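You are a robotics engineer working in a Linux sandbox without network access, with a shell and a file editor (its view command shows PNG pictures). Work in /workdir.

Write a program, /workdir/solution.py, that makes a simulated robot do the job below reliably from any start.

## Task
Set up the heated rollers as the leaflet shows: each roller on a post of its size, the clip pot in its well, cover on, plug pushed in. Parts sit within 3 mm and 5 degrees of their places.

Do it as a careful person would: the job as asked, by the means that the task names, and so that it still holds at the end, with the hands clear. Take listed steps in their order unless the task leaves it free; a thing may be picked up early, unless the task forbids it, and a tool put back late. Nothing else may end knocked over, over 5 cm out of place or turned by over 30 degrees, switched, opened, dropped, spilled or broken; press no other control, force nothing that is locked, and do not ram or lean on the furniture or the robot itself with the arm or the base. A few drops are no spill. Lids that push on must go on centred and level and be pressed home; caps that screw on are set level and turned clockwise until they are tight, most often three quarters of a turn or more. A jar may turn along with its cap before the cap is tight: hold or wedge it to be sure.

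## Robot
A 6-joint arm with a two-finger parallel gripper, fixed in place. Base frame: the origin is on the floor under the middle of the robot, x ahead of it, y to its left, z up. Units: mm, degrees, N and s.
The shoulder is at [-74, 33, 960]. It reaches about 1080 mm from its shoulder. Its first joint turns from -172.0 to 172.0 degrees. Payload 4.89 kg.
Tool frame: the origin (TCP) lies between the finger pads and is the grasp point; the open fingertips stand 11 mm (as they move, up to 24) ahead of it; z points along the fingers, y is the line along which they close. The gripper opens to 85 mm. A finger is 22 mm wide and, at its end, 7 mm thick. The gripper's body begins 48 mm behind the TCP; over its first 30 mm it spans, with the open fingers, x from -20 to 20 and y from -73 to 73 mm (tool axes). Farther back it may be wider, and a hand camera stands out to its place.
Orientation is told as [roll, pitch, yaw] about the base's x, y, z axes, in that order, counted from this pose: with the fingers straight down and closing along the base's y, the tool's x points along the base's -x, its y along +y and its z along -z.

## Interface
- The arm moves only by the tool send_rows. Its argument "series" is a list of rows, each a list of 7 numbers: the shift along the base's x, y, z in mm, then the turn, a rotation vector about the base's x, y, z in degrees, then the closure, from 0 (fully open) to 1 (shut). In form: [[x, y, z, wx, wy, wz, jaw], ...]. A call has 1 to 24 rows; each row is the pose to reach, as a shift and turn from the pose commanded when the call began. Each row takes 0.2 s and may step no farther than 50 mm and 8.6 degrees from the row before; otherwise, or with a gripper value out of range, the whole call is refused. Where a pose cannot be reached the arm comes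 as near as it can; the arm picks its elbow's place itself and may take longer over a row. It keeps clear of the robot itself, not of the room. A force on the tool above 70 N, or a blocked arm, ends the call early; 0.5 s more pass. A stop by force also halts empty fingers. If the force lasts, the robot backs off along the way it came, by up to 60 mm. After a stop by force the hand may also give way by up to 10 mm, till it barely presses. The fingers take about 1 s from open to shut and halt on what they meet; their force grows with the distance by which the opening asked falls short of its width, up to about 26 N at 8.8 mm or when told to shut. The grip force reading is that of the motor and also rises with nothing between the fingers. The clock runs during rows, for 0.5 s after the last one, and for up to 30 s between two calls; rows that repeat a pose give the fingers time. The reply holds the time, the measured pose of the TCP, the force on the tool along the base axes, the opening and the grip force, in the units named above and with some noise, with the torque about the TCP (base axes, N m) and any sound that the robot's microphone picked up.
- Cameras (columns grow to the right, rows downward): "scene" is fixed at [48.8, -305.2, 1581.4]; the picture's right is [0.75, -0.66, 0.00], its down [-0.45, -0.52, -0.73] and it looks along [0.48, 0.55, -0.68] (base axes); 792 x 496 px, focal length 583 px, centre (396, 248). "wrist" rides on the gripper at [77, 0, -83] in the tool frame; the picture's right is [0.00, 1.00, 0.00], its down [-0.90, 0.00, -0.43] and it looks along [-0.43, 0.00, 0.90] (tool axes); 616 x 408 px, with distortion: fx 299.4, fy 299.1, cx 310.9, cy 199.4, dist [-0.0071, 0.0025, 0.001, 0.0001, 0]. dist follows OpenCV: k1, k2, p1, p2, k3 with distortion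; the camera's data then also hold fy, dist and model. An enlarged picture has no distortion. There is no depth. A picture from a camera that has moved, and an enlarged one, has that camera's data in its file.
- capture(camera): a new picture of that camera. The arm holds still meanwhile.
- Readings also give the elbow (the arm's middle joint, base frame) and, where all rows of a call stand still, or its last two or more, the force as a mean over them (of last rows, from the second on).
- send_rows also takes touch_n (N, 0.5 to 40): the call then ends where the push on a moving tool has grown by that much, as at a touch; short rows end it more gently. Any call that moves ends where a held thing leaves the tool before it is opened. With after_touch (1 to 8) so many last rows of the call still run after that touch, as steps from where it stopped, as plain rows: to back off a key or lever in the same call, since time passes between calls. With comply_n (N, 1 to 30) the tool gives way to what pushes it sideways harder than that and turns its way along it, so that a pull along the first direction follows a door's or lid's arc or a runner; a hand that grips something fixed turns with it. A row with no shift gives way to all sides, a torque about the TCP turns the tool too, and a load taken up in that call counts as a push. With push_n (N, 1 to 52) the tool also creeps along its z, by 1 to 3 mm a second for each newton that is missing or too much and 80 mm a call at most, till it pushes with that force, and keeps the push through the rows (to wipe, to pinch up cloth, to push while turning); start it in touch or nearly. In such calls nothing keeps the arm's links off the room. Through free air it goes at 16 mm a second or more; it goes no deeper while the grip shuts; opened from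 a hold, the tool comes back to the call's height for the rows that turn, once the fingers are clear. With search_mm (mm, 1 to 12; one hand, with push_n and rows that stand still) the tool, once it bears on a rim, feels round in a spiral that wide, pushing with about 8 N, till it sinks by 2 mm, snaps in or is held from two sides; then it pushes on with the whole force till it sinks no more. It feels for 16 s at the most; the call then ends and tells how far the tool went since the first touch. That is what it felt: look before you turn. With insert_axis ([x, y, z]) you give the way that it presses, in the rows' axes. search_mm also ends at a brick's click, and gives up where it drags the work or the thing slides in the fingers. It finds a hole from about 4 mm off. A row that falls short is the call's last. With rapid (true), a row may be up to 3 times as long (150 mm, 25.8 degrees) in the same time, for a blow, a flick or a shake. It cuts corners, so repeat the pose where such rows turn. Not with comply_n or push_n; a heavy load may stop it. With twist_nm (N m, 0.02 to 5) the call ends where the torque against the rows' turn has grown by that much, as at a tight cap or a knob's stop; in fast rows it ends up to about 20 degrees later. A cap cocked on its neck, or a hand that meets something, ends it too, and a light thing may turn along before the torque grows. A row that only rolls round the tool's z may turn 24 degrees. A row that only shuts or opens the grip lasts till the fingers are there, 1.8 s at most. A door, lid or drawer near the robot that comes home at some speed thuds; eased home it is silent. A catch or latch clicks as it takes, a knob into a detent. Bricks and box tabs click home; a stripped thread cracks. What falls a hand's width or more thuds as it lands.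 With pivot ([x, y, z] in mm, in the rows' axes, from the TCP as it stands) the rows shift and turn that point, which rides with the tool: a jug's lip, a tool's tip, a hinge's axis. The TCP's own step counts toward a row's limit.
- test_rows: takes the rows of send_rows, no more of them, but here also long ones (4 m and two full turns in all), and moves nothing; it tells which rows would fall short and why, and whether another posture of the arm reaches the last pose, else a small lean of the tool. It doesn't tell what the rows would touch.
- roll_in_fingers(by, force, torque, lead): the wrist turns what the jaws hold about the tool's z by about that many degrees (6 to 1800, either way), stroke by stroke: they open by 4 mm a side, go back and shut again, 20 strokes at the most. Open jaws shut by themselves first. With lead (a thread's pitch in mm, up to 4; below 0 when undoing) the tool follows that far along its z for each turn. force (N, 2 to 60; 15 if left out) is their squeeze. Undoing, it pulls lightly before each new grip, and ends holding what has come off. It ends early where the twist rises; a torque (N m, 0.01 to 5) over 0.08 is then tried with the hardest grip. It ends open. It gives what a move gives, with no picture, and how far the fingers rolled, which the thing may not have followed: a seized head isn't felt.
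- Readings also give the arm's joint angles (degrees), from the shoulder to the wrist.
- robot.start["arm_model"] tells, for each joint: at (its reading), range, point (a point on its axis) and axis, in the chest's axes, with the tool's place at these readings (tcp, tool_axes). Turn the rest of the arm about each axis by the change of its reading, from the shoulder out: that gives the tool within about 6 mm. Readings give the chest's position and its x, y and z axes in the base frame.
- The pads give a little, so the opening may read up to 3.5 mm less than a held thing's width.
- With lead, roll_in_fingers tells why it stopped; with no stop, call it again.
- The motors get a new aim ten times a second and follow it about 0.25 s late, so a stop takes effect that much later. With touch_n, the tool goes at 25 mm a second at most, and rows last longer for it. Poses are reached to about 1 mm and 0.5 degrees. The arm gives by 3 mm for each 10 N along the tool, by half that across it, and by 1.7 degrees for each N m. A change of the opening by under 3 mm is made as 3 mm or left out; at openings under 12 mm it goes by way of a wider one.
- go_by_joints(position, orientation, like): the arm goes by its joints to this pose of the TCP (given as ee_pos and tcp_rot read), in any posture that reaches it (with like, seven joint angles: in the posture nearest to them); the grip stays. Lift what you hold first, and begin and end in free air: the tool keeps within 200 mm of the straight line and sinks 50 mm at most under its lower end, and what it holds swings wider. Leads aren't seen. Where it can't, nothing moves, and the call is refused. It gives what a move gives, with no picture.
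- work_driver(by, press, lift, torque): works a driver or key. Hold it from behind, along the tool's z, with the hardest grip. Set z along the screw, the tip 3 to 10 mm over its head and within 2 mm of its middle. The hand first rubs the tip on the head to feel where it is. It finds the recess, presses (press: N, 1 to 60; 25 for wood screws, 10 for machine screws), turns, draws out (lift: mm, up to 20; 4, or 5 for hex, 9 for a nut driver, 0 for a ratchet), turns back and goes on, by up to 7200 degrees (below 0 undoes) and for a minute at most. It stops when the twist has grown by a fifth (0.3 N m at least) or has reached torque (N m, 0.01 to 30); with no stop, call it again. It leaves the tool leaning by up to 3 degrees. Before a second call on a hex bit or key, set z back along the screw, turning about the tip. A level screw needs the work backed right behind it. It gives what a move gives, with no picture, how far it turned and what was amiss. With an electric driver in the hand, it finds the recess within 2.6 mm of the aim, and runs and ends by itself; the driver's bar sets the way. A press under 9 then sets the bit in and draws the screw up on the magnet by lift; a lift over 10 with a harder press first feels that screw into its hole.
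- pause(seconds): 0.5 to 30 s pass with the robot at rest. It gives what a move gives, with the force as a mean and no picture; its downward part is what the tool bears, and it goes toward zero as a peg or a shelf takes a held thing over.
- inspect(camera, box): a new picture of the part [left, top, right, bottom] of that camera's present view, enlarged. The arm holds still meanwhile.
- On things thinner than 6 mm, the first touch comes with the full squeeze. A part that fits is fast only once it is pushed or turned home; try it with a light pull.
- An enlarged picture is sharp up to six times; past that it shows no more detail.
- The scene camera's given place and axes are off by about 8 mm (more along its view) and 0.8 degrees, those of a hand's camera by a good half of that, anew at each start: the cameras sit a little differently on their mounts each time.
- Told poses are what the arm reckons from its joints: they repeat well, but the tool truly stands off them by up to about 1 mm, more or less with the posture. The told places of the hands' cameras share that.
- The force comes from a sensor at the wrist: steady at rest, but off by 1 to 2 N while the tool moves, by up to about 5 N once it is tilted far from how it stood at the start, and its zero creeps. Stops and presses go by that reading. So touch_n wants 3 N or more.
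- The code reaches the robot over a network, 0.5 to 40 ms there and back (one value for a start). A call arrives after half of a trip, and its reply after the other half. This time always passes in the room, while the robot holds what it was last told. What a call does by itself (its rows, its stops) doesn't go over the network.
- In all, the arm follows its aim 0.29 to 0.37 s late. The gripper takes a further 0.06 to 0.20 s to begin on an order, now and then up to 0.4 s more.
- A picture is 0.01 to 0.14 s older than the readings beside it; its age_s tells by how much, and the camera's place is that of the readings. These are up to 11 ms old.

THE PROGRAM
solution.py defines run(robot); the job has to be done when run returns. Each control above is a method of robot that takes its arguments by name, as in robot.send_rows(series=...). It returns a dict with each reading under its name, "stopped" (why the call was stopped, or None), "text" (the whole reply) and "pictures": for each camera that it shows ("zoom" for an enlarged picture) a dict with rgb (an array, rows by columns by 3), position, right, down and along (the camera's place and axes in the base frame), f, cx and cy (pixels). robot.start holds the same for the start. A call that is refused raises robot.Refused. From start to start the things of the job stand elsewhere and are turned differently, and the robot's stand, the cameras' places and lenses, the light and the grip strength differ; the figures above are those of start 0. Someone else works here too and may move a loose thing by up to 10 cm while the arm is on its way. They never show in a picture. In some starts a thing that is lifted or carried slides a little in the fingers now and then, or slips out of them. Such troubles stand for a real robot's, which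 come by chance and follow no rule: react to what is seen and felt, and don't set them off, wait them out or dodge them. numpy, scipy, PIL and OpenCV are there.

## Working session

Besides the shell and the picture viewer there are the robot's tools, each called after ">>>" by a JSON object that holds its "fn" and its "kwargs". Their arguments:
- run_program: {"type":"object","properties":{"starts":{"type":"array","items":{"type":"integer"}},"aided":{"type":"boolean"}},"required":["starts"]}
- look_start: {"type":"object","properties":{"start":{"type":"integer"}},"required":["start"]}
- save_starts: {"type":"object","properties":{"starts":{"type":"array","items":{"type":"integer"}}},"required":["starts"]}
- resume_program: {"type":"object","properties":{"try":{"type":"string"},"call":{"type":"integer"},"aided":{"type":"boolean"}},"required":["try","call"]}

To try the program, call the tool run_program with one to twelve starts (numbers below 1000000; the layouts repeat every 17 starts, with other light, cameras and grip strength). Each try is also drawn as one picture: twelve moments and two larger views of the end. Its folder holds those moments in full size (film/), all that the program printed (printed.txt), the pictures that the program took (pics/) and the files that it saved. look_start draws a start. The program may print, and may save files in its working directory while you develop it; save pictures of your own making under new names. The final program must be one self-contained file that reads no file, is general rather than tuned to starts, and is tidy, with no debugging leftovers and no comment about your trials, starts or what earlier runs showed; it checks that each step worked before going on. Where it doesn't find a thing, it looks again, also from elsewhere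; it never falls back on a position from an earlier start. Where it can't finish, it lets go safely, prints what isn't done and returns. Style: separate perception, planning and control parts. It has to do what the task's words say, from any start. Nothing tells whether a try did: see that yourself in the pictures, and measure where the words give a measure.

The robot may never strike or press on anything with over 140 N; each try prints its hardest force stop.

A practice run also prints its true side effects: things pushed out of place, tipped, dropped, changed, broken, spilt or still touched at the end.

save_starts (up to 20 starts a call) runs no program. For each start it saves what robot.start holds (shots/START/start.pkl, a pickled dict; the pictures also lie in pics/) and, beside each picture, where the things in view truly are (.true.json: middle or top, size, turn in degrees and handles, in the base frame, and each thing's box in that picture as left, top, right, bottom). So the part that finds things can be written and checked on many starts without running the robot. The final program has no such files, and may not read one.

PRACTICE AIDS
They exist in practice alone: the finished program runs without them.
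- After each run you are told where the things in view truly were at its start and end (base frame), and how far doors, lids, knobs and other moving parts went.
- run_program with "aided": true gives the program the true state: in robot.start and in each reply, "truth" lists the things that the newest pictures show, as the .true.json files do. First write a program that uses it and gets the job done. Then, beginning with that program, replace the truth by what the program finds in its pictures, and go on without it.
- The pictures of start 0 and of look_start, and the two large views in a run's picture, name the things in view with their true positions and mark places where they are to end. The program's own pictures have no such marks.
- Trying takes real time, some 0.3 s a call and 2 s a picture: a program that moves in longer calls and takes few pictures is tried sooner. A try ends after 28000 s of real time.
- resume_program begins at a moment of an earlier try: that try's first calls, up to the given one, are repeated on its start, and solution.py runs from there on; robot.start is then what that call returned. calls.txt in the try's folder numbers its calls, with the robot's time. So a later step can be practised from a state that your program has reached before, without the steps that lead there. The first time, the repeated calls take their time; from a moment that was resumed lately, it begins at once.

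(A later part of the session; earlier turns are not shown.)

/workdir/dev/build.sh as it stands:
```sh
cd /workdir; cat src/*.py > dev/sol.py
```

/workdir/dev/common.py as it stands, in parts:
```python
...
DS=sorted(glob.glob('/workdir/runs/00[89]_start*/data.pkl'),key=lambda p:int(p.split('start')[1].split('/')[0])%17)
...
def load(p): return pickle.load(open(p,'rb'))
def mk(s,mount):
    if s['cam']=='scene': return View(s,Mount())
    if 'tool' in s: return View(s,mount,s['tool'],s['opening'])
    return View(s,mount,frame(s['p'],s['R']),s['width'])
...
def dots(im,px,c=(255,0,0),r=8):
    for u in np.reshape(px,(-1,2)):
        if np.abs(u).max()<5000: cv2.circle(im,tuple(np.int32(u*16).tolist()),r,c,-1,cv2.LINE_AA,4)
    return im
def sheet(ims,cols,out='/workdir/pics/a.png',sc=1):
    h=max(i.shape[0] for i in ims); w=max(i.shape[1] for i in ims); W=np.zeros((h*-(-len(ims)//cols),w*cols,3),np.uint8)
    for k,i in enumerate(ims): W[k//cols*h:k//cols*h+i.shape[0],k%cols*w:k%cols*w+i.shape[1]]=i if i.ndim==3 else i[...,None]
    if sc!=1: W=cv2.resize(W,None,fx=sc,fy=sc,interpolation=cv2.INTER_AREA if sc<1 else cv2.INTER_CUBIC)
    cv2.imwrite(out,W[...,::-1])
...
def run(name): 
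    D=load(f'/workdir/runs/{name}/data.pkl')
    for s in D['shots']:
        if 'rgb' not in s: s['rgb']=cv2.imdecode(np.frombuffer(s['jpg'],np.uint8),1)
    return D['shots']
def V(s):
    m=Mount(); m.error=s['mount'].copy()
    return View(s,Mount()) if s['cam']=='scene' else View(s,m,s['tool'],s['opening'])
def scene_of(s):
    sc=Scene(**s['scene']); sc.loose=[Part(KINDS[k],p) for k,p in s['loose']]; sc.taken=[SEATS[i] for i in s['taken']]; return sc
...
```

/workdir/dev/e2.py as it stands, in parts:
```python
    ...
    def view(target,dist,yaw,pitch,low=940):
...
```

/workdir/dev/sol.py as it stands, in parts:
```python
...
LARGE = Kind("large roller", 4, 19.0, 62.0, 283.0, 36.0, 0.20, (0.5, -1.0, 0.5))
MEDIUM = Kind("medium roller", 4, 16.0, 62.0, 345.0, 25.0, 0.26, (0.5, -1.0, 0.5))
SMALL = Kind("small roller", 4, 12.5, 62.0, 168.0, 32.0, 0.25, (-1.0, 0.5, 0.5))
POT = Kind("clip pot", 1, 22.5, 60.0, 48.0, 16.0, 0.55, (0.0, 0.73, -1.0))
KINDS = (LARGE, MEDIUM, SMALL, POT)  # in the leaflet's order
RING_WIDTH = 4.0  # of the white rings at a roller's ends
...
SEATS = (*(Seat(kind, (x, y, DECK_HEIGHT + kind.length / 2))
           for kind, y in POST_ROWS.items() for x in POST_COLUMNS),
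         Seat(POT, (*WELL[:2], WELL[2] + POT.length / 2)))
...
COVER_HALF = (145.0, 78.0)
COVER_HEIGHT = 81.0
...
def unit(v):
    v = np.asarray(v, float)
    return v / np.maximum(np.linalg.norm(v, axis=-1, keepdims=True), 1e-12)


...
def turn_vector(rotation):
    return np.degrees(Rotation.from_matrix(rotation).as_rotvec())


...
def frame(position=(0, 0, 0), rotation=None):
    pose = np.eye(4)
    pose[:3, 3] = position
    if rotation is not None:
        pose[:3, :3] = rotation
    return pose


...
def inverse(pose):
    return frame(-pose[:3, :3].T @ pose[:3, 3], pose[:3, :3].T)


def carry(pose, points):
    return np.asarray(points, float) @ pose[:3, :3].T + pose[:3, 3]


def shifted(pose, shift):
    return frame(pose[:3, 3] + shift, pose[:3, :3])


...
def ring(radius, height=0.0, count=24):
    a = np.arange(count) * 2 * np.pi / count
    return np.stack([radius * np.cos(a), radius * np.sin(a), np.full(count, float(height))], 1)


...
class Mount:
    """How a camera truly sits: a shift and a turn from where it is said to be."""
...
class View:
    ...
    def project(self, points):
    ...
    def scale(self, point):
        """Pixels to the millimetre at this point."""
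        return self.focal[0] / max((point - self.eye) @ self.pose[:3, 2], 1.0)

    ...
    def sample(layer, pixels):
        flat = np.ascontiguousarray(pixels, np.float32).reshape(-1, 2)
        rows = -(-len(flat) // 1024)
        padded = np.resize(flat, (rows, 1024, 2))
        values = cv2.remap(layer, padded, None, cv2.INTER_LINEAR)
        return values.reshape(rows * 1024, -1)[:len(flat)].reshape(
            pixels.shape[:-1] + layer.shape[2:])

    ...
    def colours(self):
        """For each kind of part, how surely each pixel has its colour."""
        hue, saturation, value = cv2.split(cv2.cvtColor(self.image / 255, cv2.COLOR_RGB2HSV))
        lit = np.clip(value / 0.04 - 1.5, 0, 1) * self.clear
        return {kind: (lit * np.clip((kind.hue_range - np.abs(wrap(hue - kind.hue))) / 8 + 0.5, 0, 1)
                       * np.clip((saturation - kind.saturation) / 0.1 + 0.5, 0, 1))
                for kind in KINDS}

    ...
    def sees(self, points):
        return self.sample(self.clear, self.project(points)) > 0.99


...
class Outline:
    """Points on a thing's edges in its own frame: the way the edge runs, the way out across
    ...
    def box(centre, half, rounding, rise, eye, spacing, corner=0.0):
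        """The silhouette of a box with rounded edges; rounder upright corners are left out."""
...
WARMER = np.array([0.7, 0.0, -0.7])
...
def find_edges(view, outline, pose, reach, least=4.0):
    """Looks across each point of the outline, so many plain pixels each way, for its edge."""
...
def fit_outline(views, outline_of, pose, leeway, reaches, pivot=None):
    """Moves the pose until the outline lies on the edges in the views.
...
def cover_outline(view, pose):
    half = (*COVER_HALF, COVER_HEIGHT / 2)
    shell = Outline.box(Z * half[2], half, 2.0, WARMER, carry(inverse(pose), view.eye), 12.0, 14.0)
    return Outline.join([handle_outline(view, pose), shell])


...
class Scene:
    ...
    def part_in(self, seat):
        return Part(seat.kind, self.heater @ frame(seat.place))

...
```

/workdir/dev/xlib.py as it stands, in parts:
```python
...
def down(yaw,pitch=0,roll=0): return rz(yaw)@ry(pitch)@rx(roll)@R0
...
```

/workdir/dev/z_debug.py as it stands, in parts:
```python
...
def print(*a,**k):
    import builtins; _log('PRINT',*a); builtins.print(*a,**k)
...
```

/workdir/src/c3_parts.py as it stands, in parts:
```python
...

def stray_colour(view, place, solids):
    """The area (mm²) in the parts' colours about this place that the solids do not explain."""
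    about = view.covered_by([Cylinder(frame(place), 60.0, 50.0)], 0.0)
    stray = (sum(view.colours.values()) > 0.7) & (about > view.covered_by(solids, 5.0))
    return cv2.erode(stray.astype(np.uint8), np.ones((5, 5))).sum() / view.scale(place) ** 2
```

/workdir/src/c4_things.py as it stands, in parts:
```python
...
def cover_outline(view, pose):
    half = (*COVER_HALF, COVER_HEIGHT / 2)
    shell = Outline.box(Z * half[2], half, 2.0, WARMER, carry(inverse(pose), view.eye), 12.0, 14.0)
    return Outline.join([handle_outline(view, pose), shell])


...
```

View /workdir/pics/a.png

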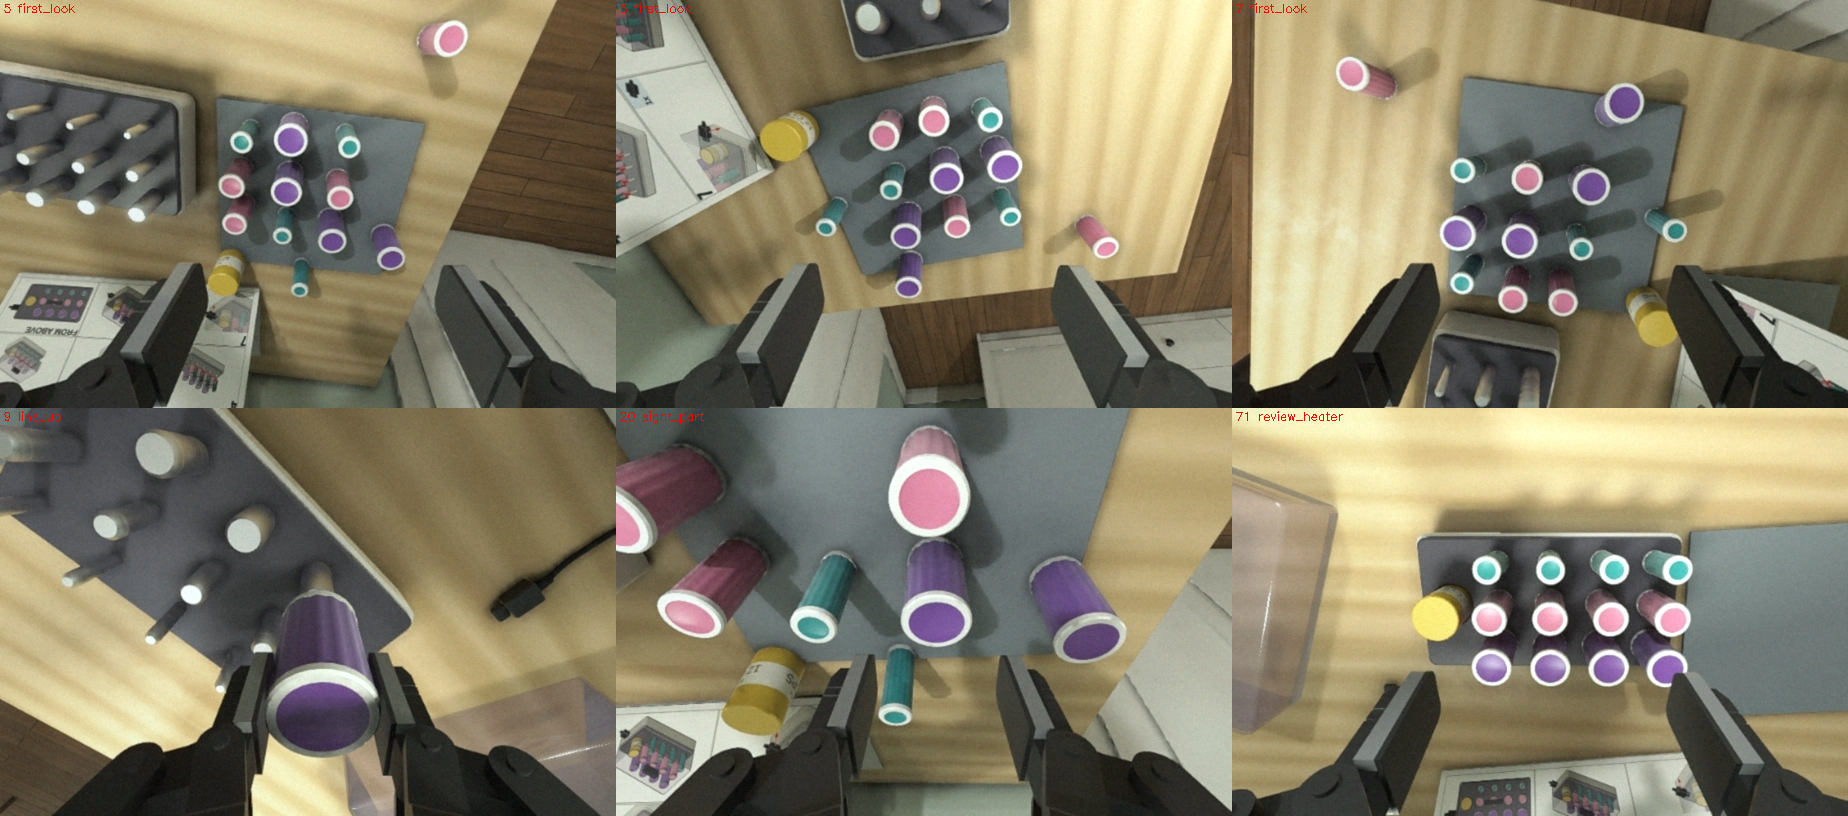

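```bash
cd /workdir && python3 - <<'EOF'
import re
def sub(path,old,new,count=1):
    s=open(path).read(); assert old in s,(path,old); open(path,'w').write(s.replace(old,new,count))
open('dev/ed.py','w').write('''def sub(path,old,new,count=1):
    path='/workdir/'+path
    s=open(path).read(); assert old in s,(path,old); open(path,'w').write(s.replace(old,new,count))
def between(path,a,b,new):
    path='/workdir/'+path
    s=open(path).read(); i=s.index(a); j=s.index(b,i+1) if b else len(s); open(path,'w').write(s[:i]+new+s[j:])
''')
sub('src/c4_things.py','''    half = (*COVER_HALF, COVER_HEIGHT / 2)
    shell = Outline.box(Z * half[2], half, 2.0, WARMER, carry(inverse(pose), view.eye), 12.0, 14.0)
''','''    """The handle and the clear shell, which shows a little smaller than it is."""
    half = (*np.subtract(COVER_HALF, 1.1), COVER_HEIGHT / 2 + 1)
    shell = Outline.box(Z * (COVER_HEIGHT - half[2]), half, 6.0, WARMER,
                        carry(inverse(pose), view.eye), 12.0, 10.0)
''')
sub('src/c3_parts.py','''def stray_colour(''','''def top_shows(part, view):
    """Whether a standing part's top shows its colour in this view; None if it is hidden."""
    disc = part.kind.radius - RING_WIDTH
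    points = carry(part.pose, np.concatenate([ring(share * disc, part.kind.length / 2, 8)
                                              for share in (0.4, 0.75)]))
    seen = view.sees(points)
    if seen.mean() < 0.5:
        return None
    return bool(view.sample(view.colours[part.kind], view.project(points[seen])).mean() > 0.2)


def stray_colour(''')
open('src/c4_things.py','a').write('''

def fit_held(view, outline_of, expected):
    """The pose of a thing in the fingers, and how well it fits. It may have slid down or swung."""
    fits = [fit_outline([view], outline_of, shifted(expected, -Z * slide), (3, 0.4, 3, 0.3, 4, 0.3),
                        (7, 4, 2, 1.5), view.tool @ frame(Z * 12))
            for slide in (0, 3, -3, 6, 9, 12, 16, 20)]
    pose, share = max(fits, key=lambda fit: fit[1])
    # Its distance is least sure: within that doubt it is taken to have slid straight down.
    ray = unit(view.tool[:3, 3] - view.eye)
    doubt = (expected - pose)[:2, 3] @ ray[:2] / (ray[:2] @ ray[:2] + 0.05)
    return shifted(pose, ray * np.clip(doubt, -2.5, 2.5)), share
''')
EOF
cat > dev/t2.py <<'EOF'
from common import *
import sys
for name in sys.argv[1:]:
    S=run(name)
    for i,s in enumerate(S[:100]):
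        if s['held']:
            v=V(s); k=[k for k in KINDS if k.name==s['held'][0]]
            o=partial(part_outline,k[0]) if k else (cover_outline if s['held'][0]=='cover' else plug_outline)
            e=v.tool@inverse(s['held'][1]); t=time.time(); p,sh=fit_held(v,o,e)
            piv=v.tool@frame(Z*12); d=inverse(piv)@p@inverse(e)@piv
            print(name,i,s['held'][0],d[:3,3],turn_vector(d[:3,:3]),round(sh,2),round(time.time()-t,2))
        if s['tag']=='review_heater':
            v=V(s); sc=scene_of(s); print('   tops',i,[top_shows(sc.part_in(x),v) for x in SEATS],len(sc.taken))
        if s['tag']=='confirm_cover':
            sc=scene_of(s); p,sh=fit_outline([V(s)],cover_outline,sc.cover_seat,(2,2,3,1,2,1),(6,3,2)); d=inverse(sc.cover_seat)@p; print('  cover',d[:3,3],turn_vector(d[:3,:3]),sh)
EOF
cd dev && python3 t2.py 010_start1 010_start5 010_start15 | cut -c1-150
```

```text
010_start1 9 large roller [ 0.03  0.26 -0.32] [-0.04  0.04  0.  ] 0.82 0.07
010_start1 12 large roller [-0.01  0.09 -0.52] [ 0.03  0.26 -0.  ] 0.79 0.07
010_start1 15 large roller [0.06 0.24 1.19] [ 0.03  0.27 -0.  ] 0.78 0.07
010_start1 18 large roller [-0.04  0.15  9.13] [ 0.02  0.61 -0.  ] 0.78 0.07
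010_start1 19 large roller [ 2.72  0.07 -0.86] [-0.04 -4.37  0.  ] 0.7 0.07
010_start1 20 large roller [-0.06  0.27  0.06] [0.02 0.11 0.  ] 0.78 0.07
010_start1 23 medium roller [-0.09  0.51 -0.71] [0.01 0.17 0.  ] 0.75 0.07
010_start1 26 medium roller [ 0.03  0.4  -0.1 ] [0.01 0.27 0.  ] 0.72 0.07
010_start1 29 medium roller [-0.06  0.5  -0.98] [ 0.07  0.35 -0.  ] 0.75 0.07
010_start1 32 medium roller [0.05 0.3  0.56] [ 0.08  0.4  -0.  ] 0.81 0.07
010_start1 33 medium roller [ 0.    0.11 -0.34] [ 0.02 -0.1   0.  ] 0.69 0.07
010_start1 36 small roller [ 0.09  0.45 -0.96] [ 0.02 -0.18  0.  ] 0.85 0.07
010_start1 39 small roller [ 0.04  0.52 -0.4 ] [-0.03  0.12  0.  ] 0.79 0.07
010_start1 42 small roller [ 0.04  0.06 -0.57] [ 0.05 -0.01  0.  ] 0.79 0.07
010_start1 45 small roller [-0.06  0.35  0.08] [-0.06  0.25  0.  ] 0.8 0.07
010_start1 50 clip pot [0.11 0.25 0.48] [-0.04 -0.52 -0.  ] 0.69 0.07
   tops 52 [True, True, True, None, True, True, True, True, True, True, True, True, True] 13
010_start1 55 cover [-0.52 -0.09  4.62] [-0.08  0.29 -0.09] 0.6 0.1
010_start1 56 cover [-1.02  0.16  0.45] [-0.05  2.21 -0.08] 0.52 0.1
  cover [ 1.06 -0.25  0.31] [-0.21 -0.35  0.14] 0.6296296296296297
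   tops 58 [False, False, True, None, True, False, True, True, False, False, False, False, False] 13
   tops 82 [False, False, True, None, True, False, True, True, False, False, False, False, False] 0
   tops 83 [True, True, True, True, True, False, True, True, False, False, False, False, False] 0
   tops 84 [False, False, True, True, True, False, True, True, False, False, False, False, False] 0
   tops 85 [True, True, True, True, True, False, True, True, False, False, False, False, False] 0
   tops 86 [False, False, True, None, True, False, True, True, False, False, False, False, False] 0
   tops 87 [True, True, True, True, True, False, True, True, False, False, False, False, False] 0
   tops 88 [False, True, True, True, True, False, True, True, False, False, False, False, False] 0
   tops 89 [True, True, True, True, True, False, True, True, False, False, False, False, False] 0
   tops 90 [False, False, True, None, True, False, True, True, False, False, False, False, False] 0
   tops 91 [True, True, True, True, True, False, True, True, False, False, False, False, False] 0
   tops 92 [False, False, True, True, True, False, True, True, False, False, False, False, False] 0
   tops 93 [True, True, True, True, True, False, True, True, False, False, False, False, False] 0
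   tops 94 [False, False, True, None, True, False, True, True, False, False, False, False, False] 0
   tops 95 [True, True, True, True, True, False, True, True, False, False, False, False, False] 0
   tops 96 [False, True, True, True, True, False, True, True, False, False, False, False, False] 0
   tops 97 [True, True, True, True, True, False, True, True, False, False, False, False, False] 0
   tops 98 [False, True, True, None, True, False, True, True, False, False, False, False, False] 0
   tops 99 [True, True, True, True, True, False, True, True, False, False, False, False, False] 0
010_start5 12 large roller [-0.04 -0.17 -0.25] [-0.1  0.1  0. ] 0.83 0.07
010_start5 15 large roller [ 0.03 -0.2   0.07] [ 0.03  0.1  -0.  ] 0.82 0.07
010_start5 18 large roller [ 0.04 -0.32 -0.22] [-0.08 -0.07 -0.  ] 0.82 0.06
010_start5 21 large roller [-0.01 -0.35  0.37] [-0.01  0.09 -0.  ] 0.83 0.07
010_start5 24 medium roller [-0.1  -0.14 -0.13] [ 0.03  0.43 -0.  ] 0.8 0.07
010_start5 27 medium roller [-0.07  0.05 -0.46] [ 0.02  0.31 -0.  ] 0.84 0.07
010_start5 30 medium roller [-0.15 -0.29 -0.99] [-0.04  0.43  0.  ] 0.83 0.07
010_start5 33 medium roller [ 0.06 -0.12  0.68] [ 0.01  0.11 -0.  ] 0.81 0.07
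010_start5 34 medium roller [-0.01  0.08 -0.24] [ 0.07 -0.01  0.  ] 0.75 0.07
010_start5 37 small roller [ 0.03  0.03 -0.22] [-0.08  0.02  0.  ] 0.81 0.07
010_start5 40 small roller [-0.03  0.24  0.27] [-0.06  0.2   0.  ] 0.8 0.07
010_start5 43 small roller [-0.06 -0.08 -0.42] [-0.04  0.23  0.  ] 0.76 0.08
010_start5 46 small roller [-0.13 -0.24 -0.62] [-0.19  0.37  0.  ] 0.75 0.08
010_start5 51 clip pot [ 0.2   0.09 -0.89] [-0.03 -0.86 -0.  ] 0.7 0.06
   tops 53 [True, True, True, None, True, True, True, True, True, True, True, True, True] 13
010_start5 56 cover [ 0.37 -0.16  1.37] [ 0.08 -0.12  0.01] 0.47 0.1
010_start5 57 cover [ 0.44  0.04 -3.78] [ 0.03 -0.17 -0.01] 0.46 0.1
  cover [0.89 0.04 0.22] [-0.13 -0.35 -0.17] 0.6203703703703703
   tops 59 [False, True, True, None, True, False, True, True, True, True, True, True, False] 13
   tops 83 [False, True, True, None, True, False, True, True, True, True, True, True, False] 0
   tops 84 [True, True, True, True, True, False, True, True, False, True, False, True, False] 0
   tops 85 [False, True, True, True, True, False, True, True, False, False, False, False, False] 0
   tops 86 [True, True, True, True, True, False, True, True, False, False, True, False, False] 0
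   tops 87 [False, True, True, None, True, False, True, True, True, True, True, True, False] 0
   tops 88 [True, True, True, True, True, False, True, True, False, True, True, True, False] 0
   tops 89 [False, True, True, True, True, False, True, True, False, False, False, True, False] 0
   tops 90 [True, True, True, True, True, False, True, True, False, False, True, False, False] 0
   tops 91 [False, True, True, None, True, False, True, True, False, True, True, True, False] 0
   tops 92 [True, True, True, True, True, False, True, True, False, True, False, True, False] 0
   tops 93 [False, True, True, True, True, False, True, True, False, False, False, False, False] 0
   tops 94 [True, True, True, True, True, False, True, True, False, False, True, False, False] 0
   tops 95 [False, True, True, None, True, False, True, True, False, True, False, True, False] 0
   tops 96 [True, True, True, True, True, False, True, True, False, False, False, True, False] 0
   tops 97 [False, True, True, True, True, False, True, True, False, False, False, False, False] 0
   tops 98 [True, True, True, True, True, False, True, True, False, False, True, True, False] 0
   tops 99 [False, True, True, None, True, False, True, True, True, True, True, True, False] 0
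010_start15 9 large roller [ 0.05 -0.46  0.35] [-0.05  0.24  0.  ] 0.61 0.07
   tops 10 [False, False, False, False, False, False, False, False, False, False, False, False, False] 0
010_start15 15 large roller [ 0.05 -0.59  0.79] [-0.13  0.32  0.  ] 0.81 0.07
010_start15 18 large roller [ 0.68 -0.37  0.31] [-0.08 -0.13 -0.  ] 0.83 0.07
   tops 21 [True, True, False, False, False, False, False, False, False, False, False, False, False] 2
010_start15 26 large roller [ 0.04 -0.26 -0.28] [ 0.06  0.   -0.02] 0.7 0.07
010_start15 38 large roller [-0.35 -0.15 -1.47] [ 0.05  0.02 -0.01] 0.77 0.07
010_start15 41 medium roller [ 0.   -0.69 -0.86] [-0.15  0.04  0.  ] 0.88 0.07
010_start15 44 medium roller [-0.01 -0.33 -0.21] [ 0.14  0.29 -0.  ] 0.79 0.07
010_start15 47 medium roller [ 0.01 -0.52 -0.4 ] [-0.1   0.21  0.  ] 0.83 0.07
010_start15 50 medium roller [ 0.04 -0.48 -1.25] [-0.1   0.06  0.  ] 0.79 0.07
010_start15 51 medium roller [-0.05 -0.33  0.2 ] [ 0.1   0.14 -0.  ] 0.84 0.07
010_start15 54 small roller [ 0.02 -0.5  -0.48] [-0.03 -0.01 -0.  ] 0.77 0.07
010_start15 57 small roller [ 0.03 -0.56 -0.42] [-0.05  0.02 -0.  ] 0.78 0.07
010_start15 60 small roller [-0.01 -0.73 -0.9 ] [-0.1   0.23  0.  ] 0.81 0.07
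010_start15 64 small roller [-0.16 -0.62 -0.96] [-0.1  -0.27  0.02] 0.67 0.08
010_start15 69 clip pot [-0.   -0.24 -0.83] [-0.04 -0.86  0.01] 0.89 0.06
   tops 71 [True, True, True, True, True, True, True, True, True, True, True, True, False] 13
   tops 72 [True, True, True, True, True, True, True, True, True, True, True, True, False] 12
   tops 97 [True, True, True, True, True, True, True, True, True, True, True, True, False] 11
```

```bash
cd /workdir && cat > dev/t3.py <<'EOF'
from common import *
ims=[]
for name,i in (('010_start1',55),('010_start5',56)):
    s=run(name)[i]; v=V(s); e=v.tool@inverse(s['held'][1]); p,sh=fit_held(v,cover_outline,e)
    im=cv2.resize(s['rgb'],None,fx=1.5,fy=1.5,interpolation=cv2.INTER_CUBIC)
    ed=find_edges(v,cover_outline(v,p),p,3)
    dots(im,(v.project(carry(p,cover_outline(v,p).points))+0.5)*1.5-0.5,(255,0,0),12); dots(im,(ed.pixels+0.5)*1.5-0.5,(0,255,0),12)
    im[cv2.resize(v.clear,None,fx=1.5,fy=1.5)<0.5,2]+=60
    ims.append(im)
sheet(ims,2)
s=run('010_start15')[71]; v=V(s); sc=scene_of(s); c=v.project(sc.part_in(SEATS[-1]).top).astype(int)
print(v.image[c[1],c[0]],cv2.cvtColor(v.image/255,cv2.COLOR_RGB2HSV)[c[1],c[0]])
EOF
cd dev && python3 t3.py
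```

```text
[251.59 239.3  125.76] [54.14  0.5   0.99]
```

View /workdir/pics/a.png

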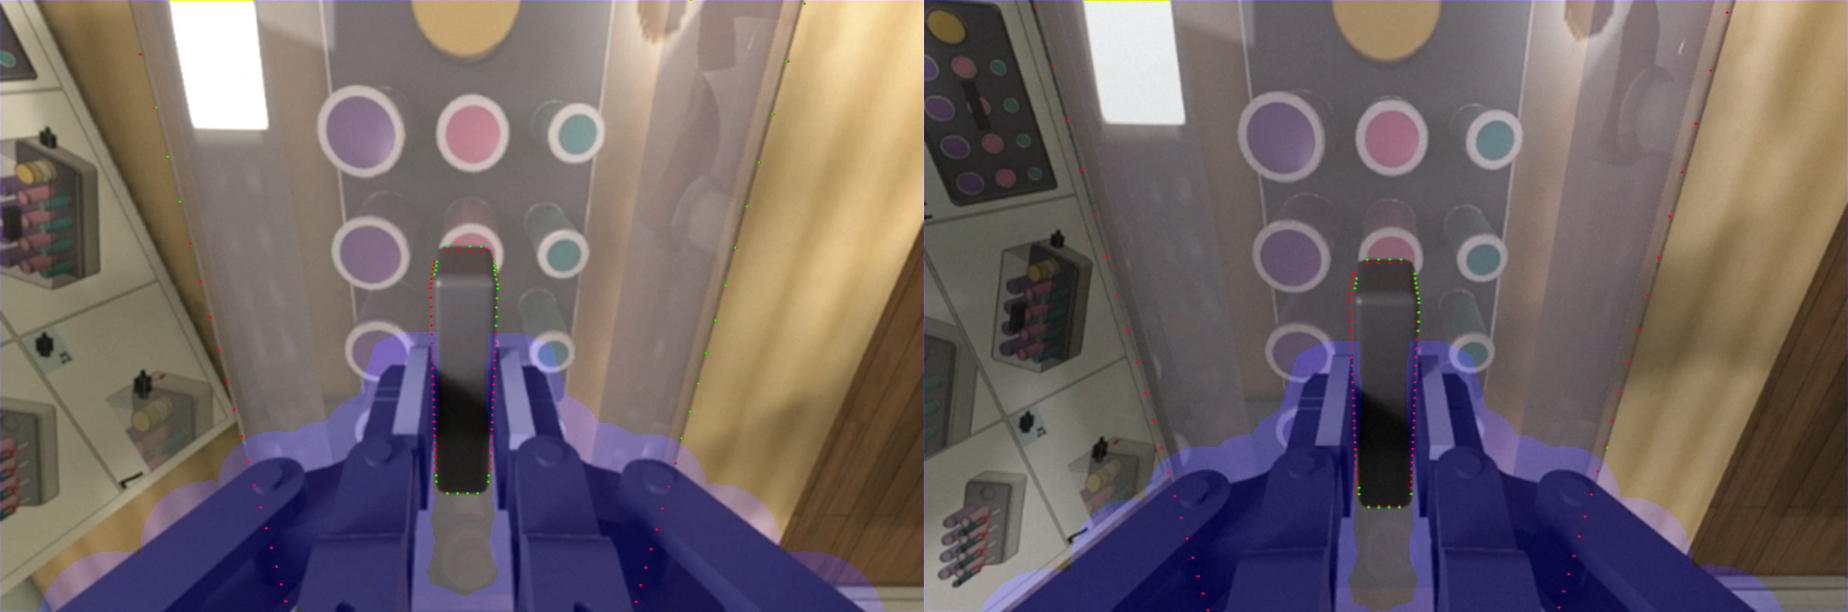

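```bash
cd /workdir && cat > dev/t3.py <<'EOF'
from common import *
S=run('010_start15'); ims=[]
for i in (94,95,96):
    v=V(S[i]); ims.append(S[i]['rgb']); 
for i in (94,95,96):
    v=V(S[i]); ims.append((np.dstack([v.colours[MEDIUM],v.colours[SMALL],v.colours[LARGE]])*255+v.colours[POT][...,None]*(120,120,0)).clip(0,255).astype(np.uint8))
    sc=scene_of(S[i]); c=v.project(sc.part_in(SEATS[4]).top).astype(int); print(v.image.shape,c,v.image[c[1],c[0]],cv2.cvtColor(v.image/255,cv2.COLOR_RGB2HSV)[c[1],c[0]])
sheet(ims,3,sc=0.8)
EOF
cd dev && python3 t3.py
```

```text
(411, 616, 3) [322 258] [245.48 188.47 213.65] [333.5    0.23   0.96]
(411, 616, 3) [322 256] [239.33 231.32 239.37] [299.75   0.03   0.94]
(408, 616, 3) [318 210] [253.52 206.38 220.75] [341.71   0.19   0.99]
```

View /workdir/pics/a.png

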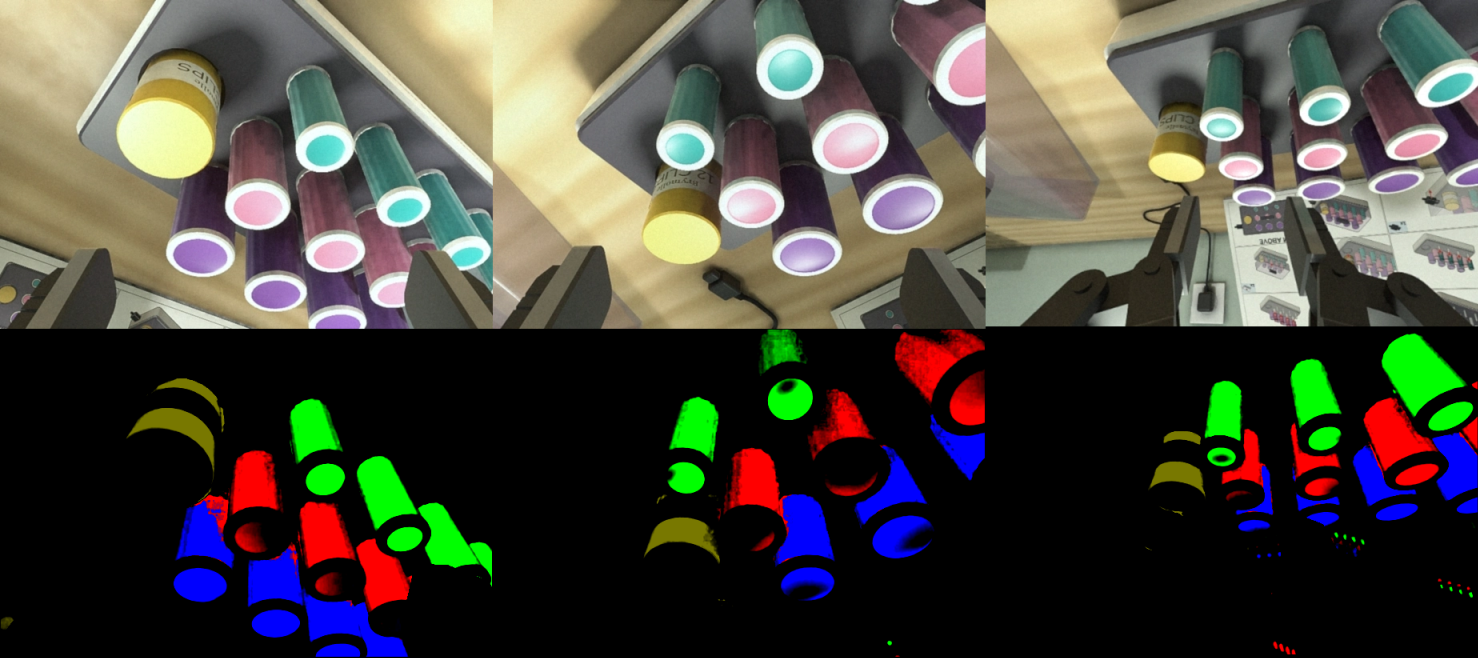

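```bash
cd /workdir && cat > dev/t3.py <<'EOF'
from common import *
ims=[]
for p in DS:
    D=load(p)
    for s in D['shots']:
        if s['cam']=='scene' or not s.get('truth'): continue
        for t in s['truth']:
            if 'hair roller' in t['name'] and t['tilt']>30 and s['tag'] in('s0','s1','s2','close','c0'):
                v=mk(s,Mount()); c=v.project(np.array(t['centre'])).astype(int); r=int(48*v.scale(np.array(t['centre'])))
                if min(c-r)>=0 and c[0]+r<v.size[0] and c[1]+r<v.size[1]:
                    ims.append(cv2.resize(s['rgb'][c[1]-r:c[1]+r,c[0]-r:c[0]+r],(180,180),interpolation=cv2.INTER_CUBIC))
print(len(ims)); sheet(ims[:40],10)
EOF
cd dev && python3 t3.py
```

```text
47
```

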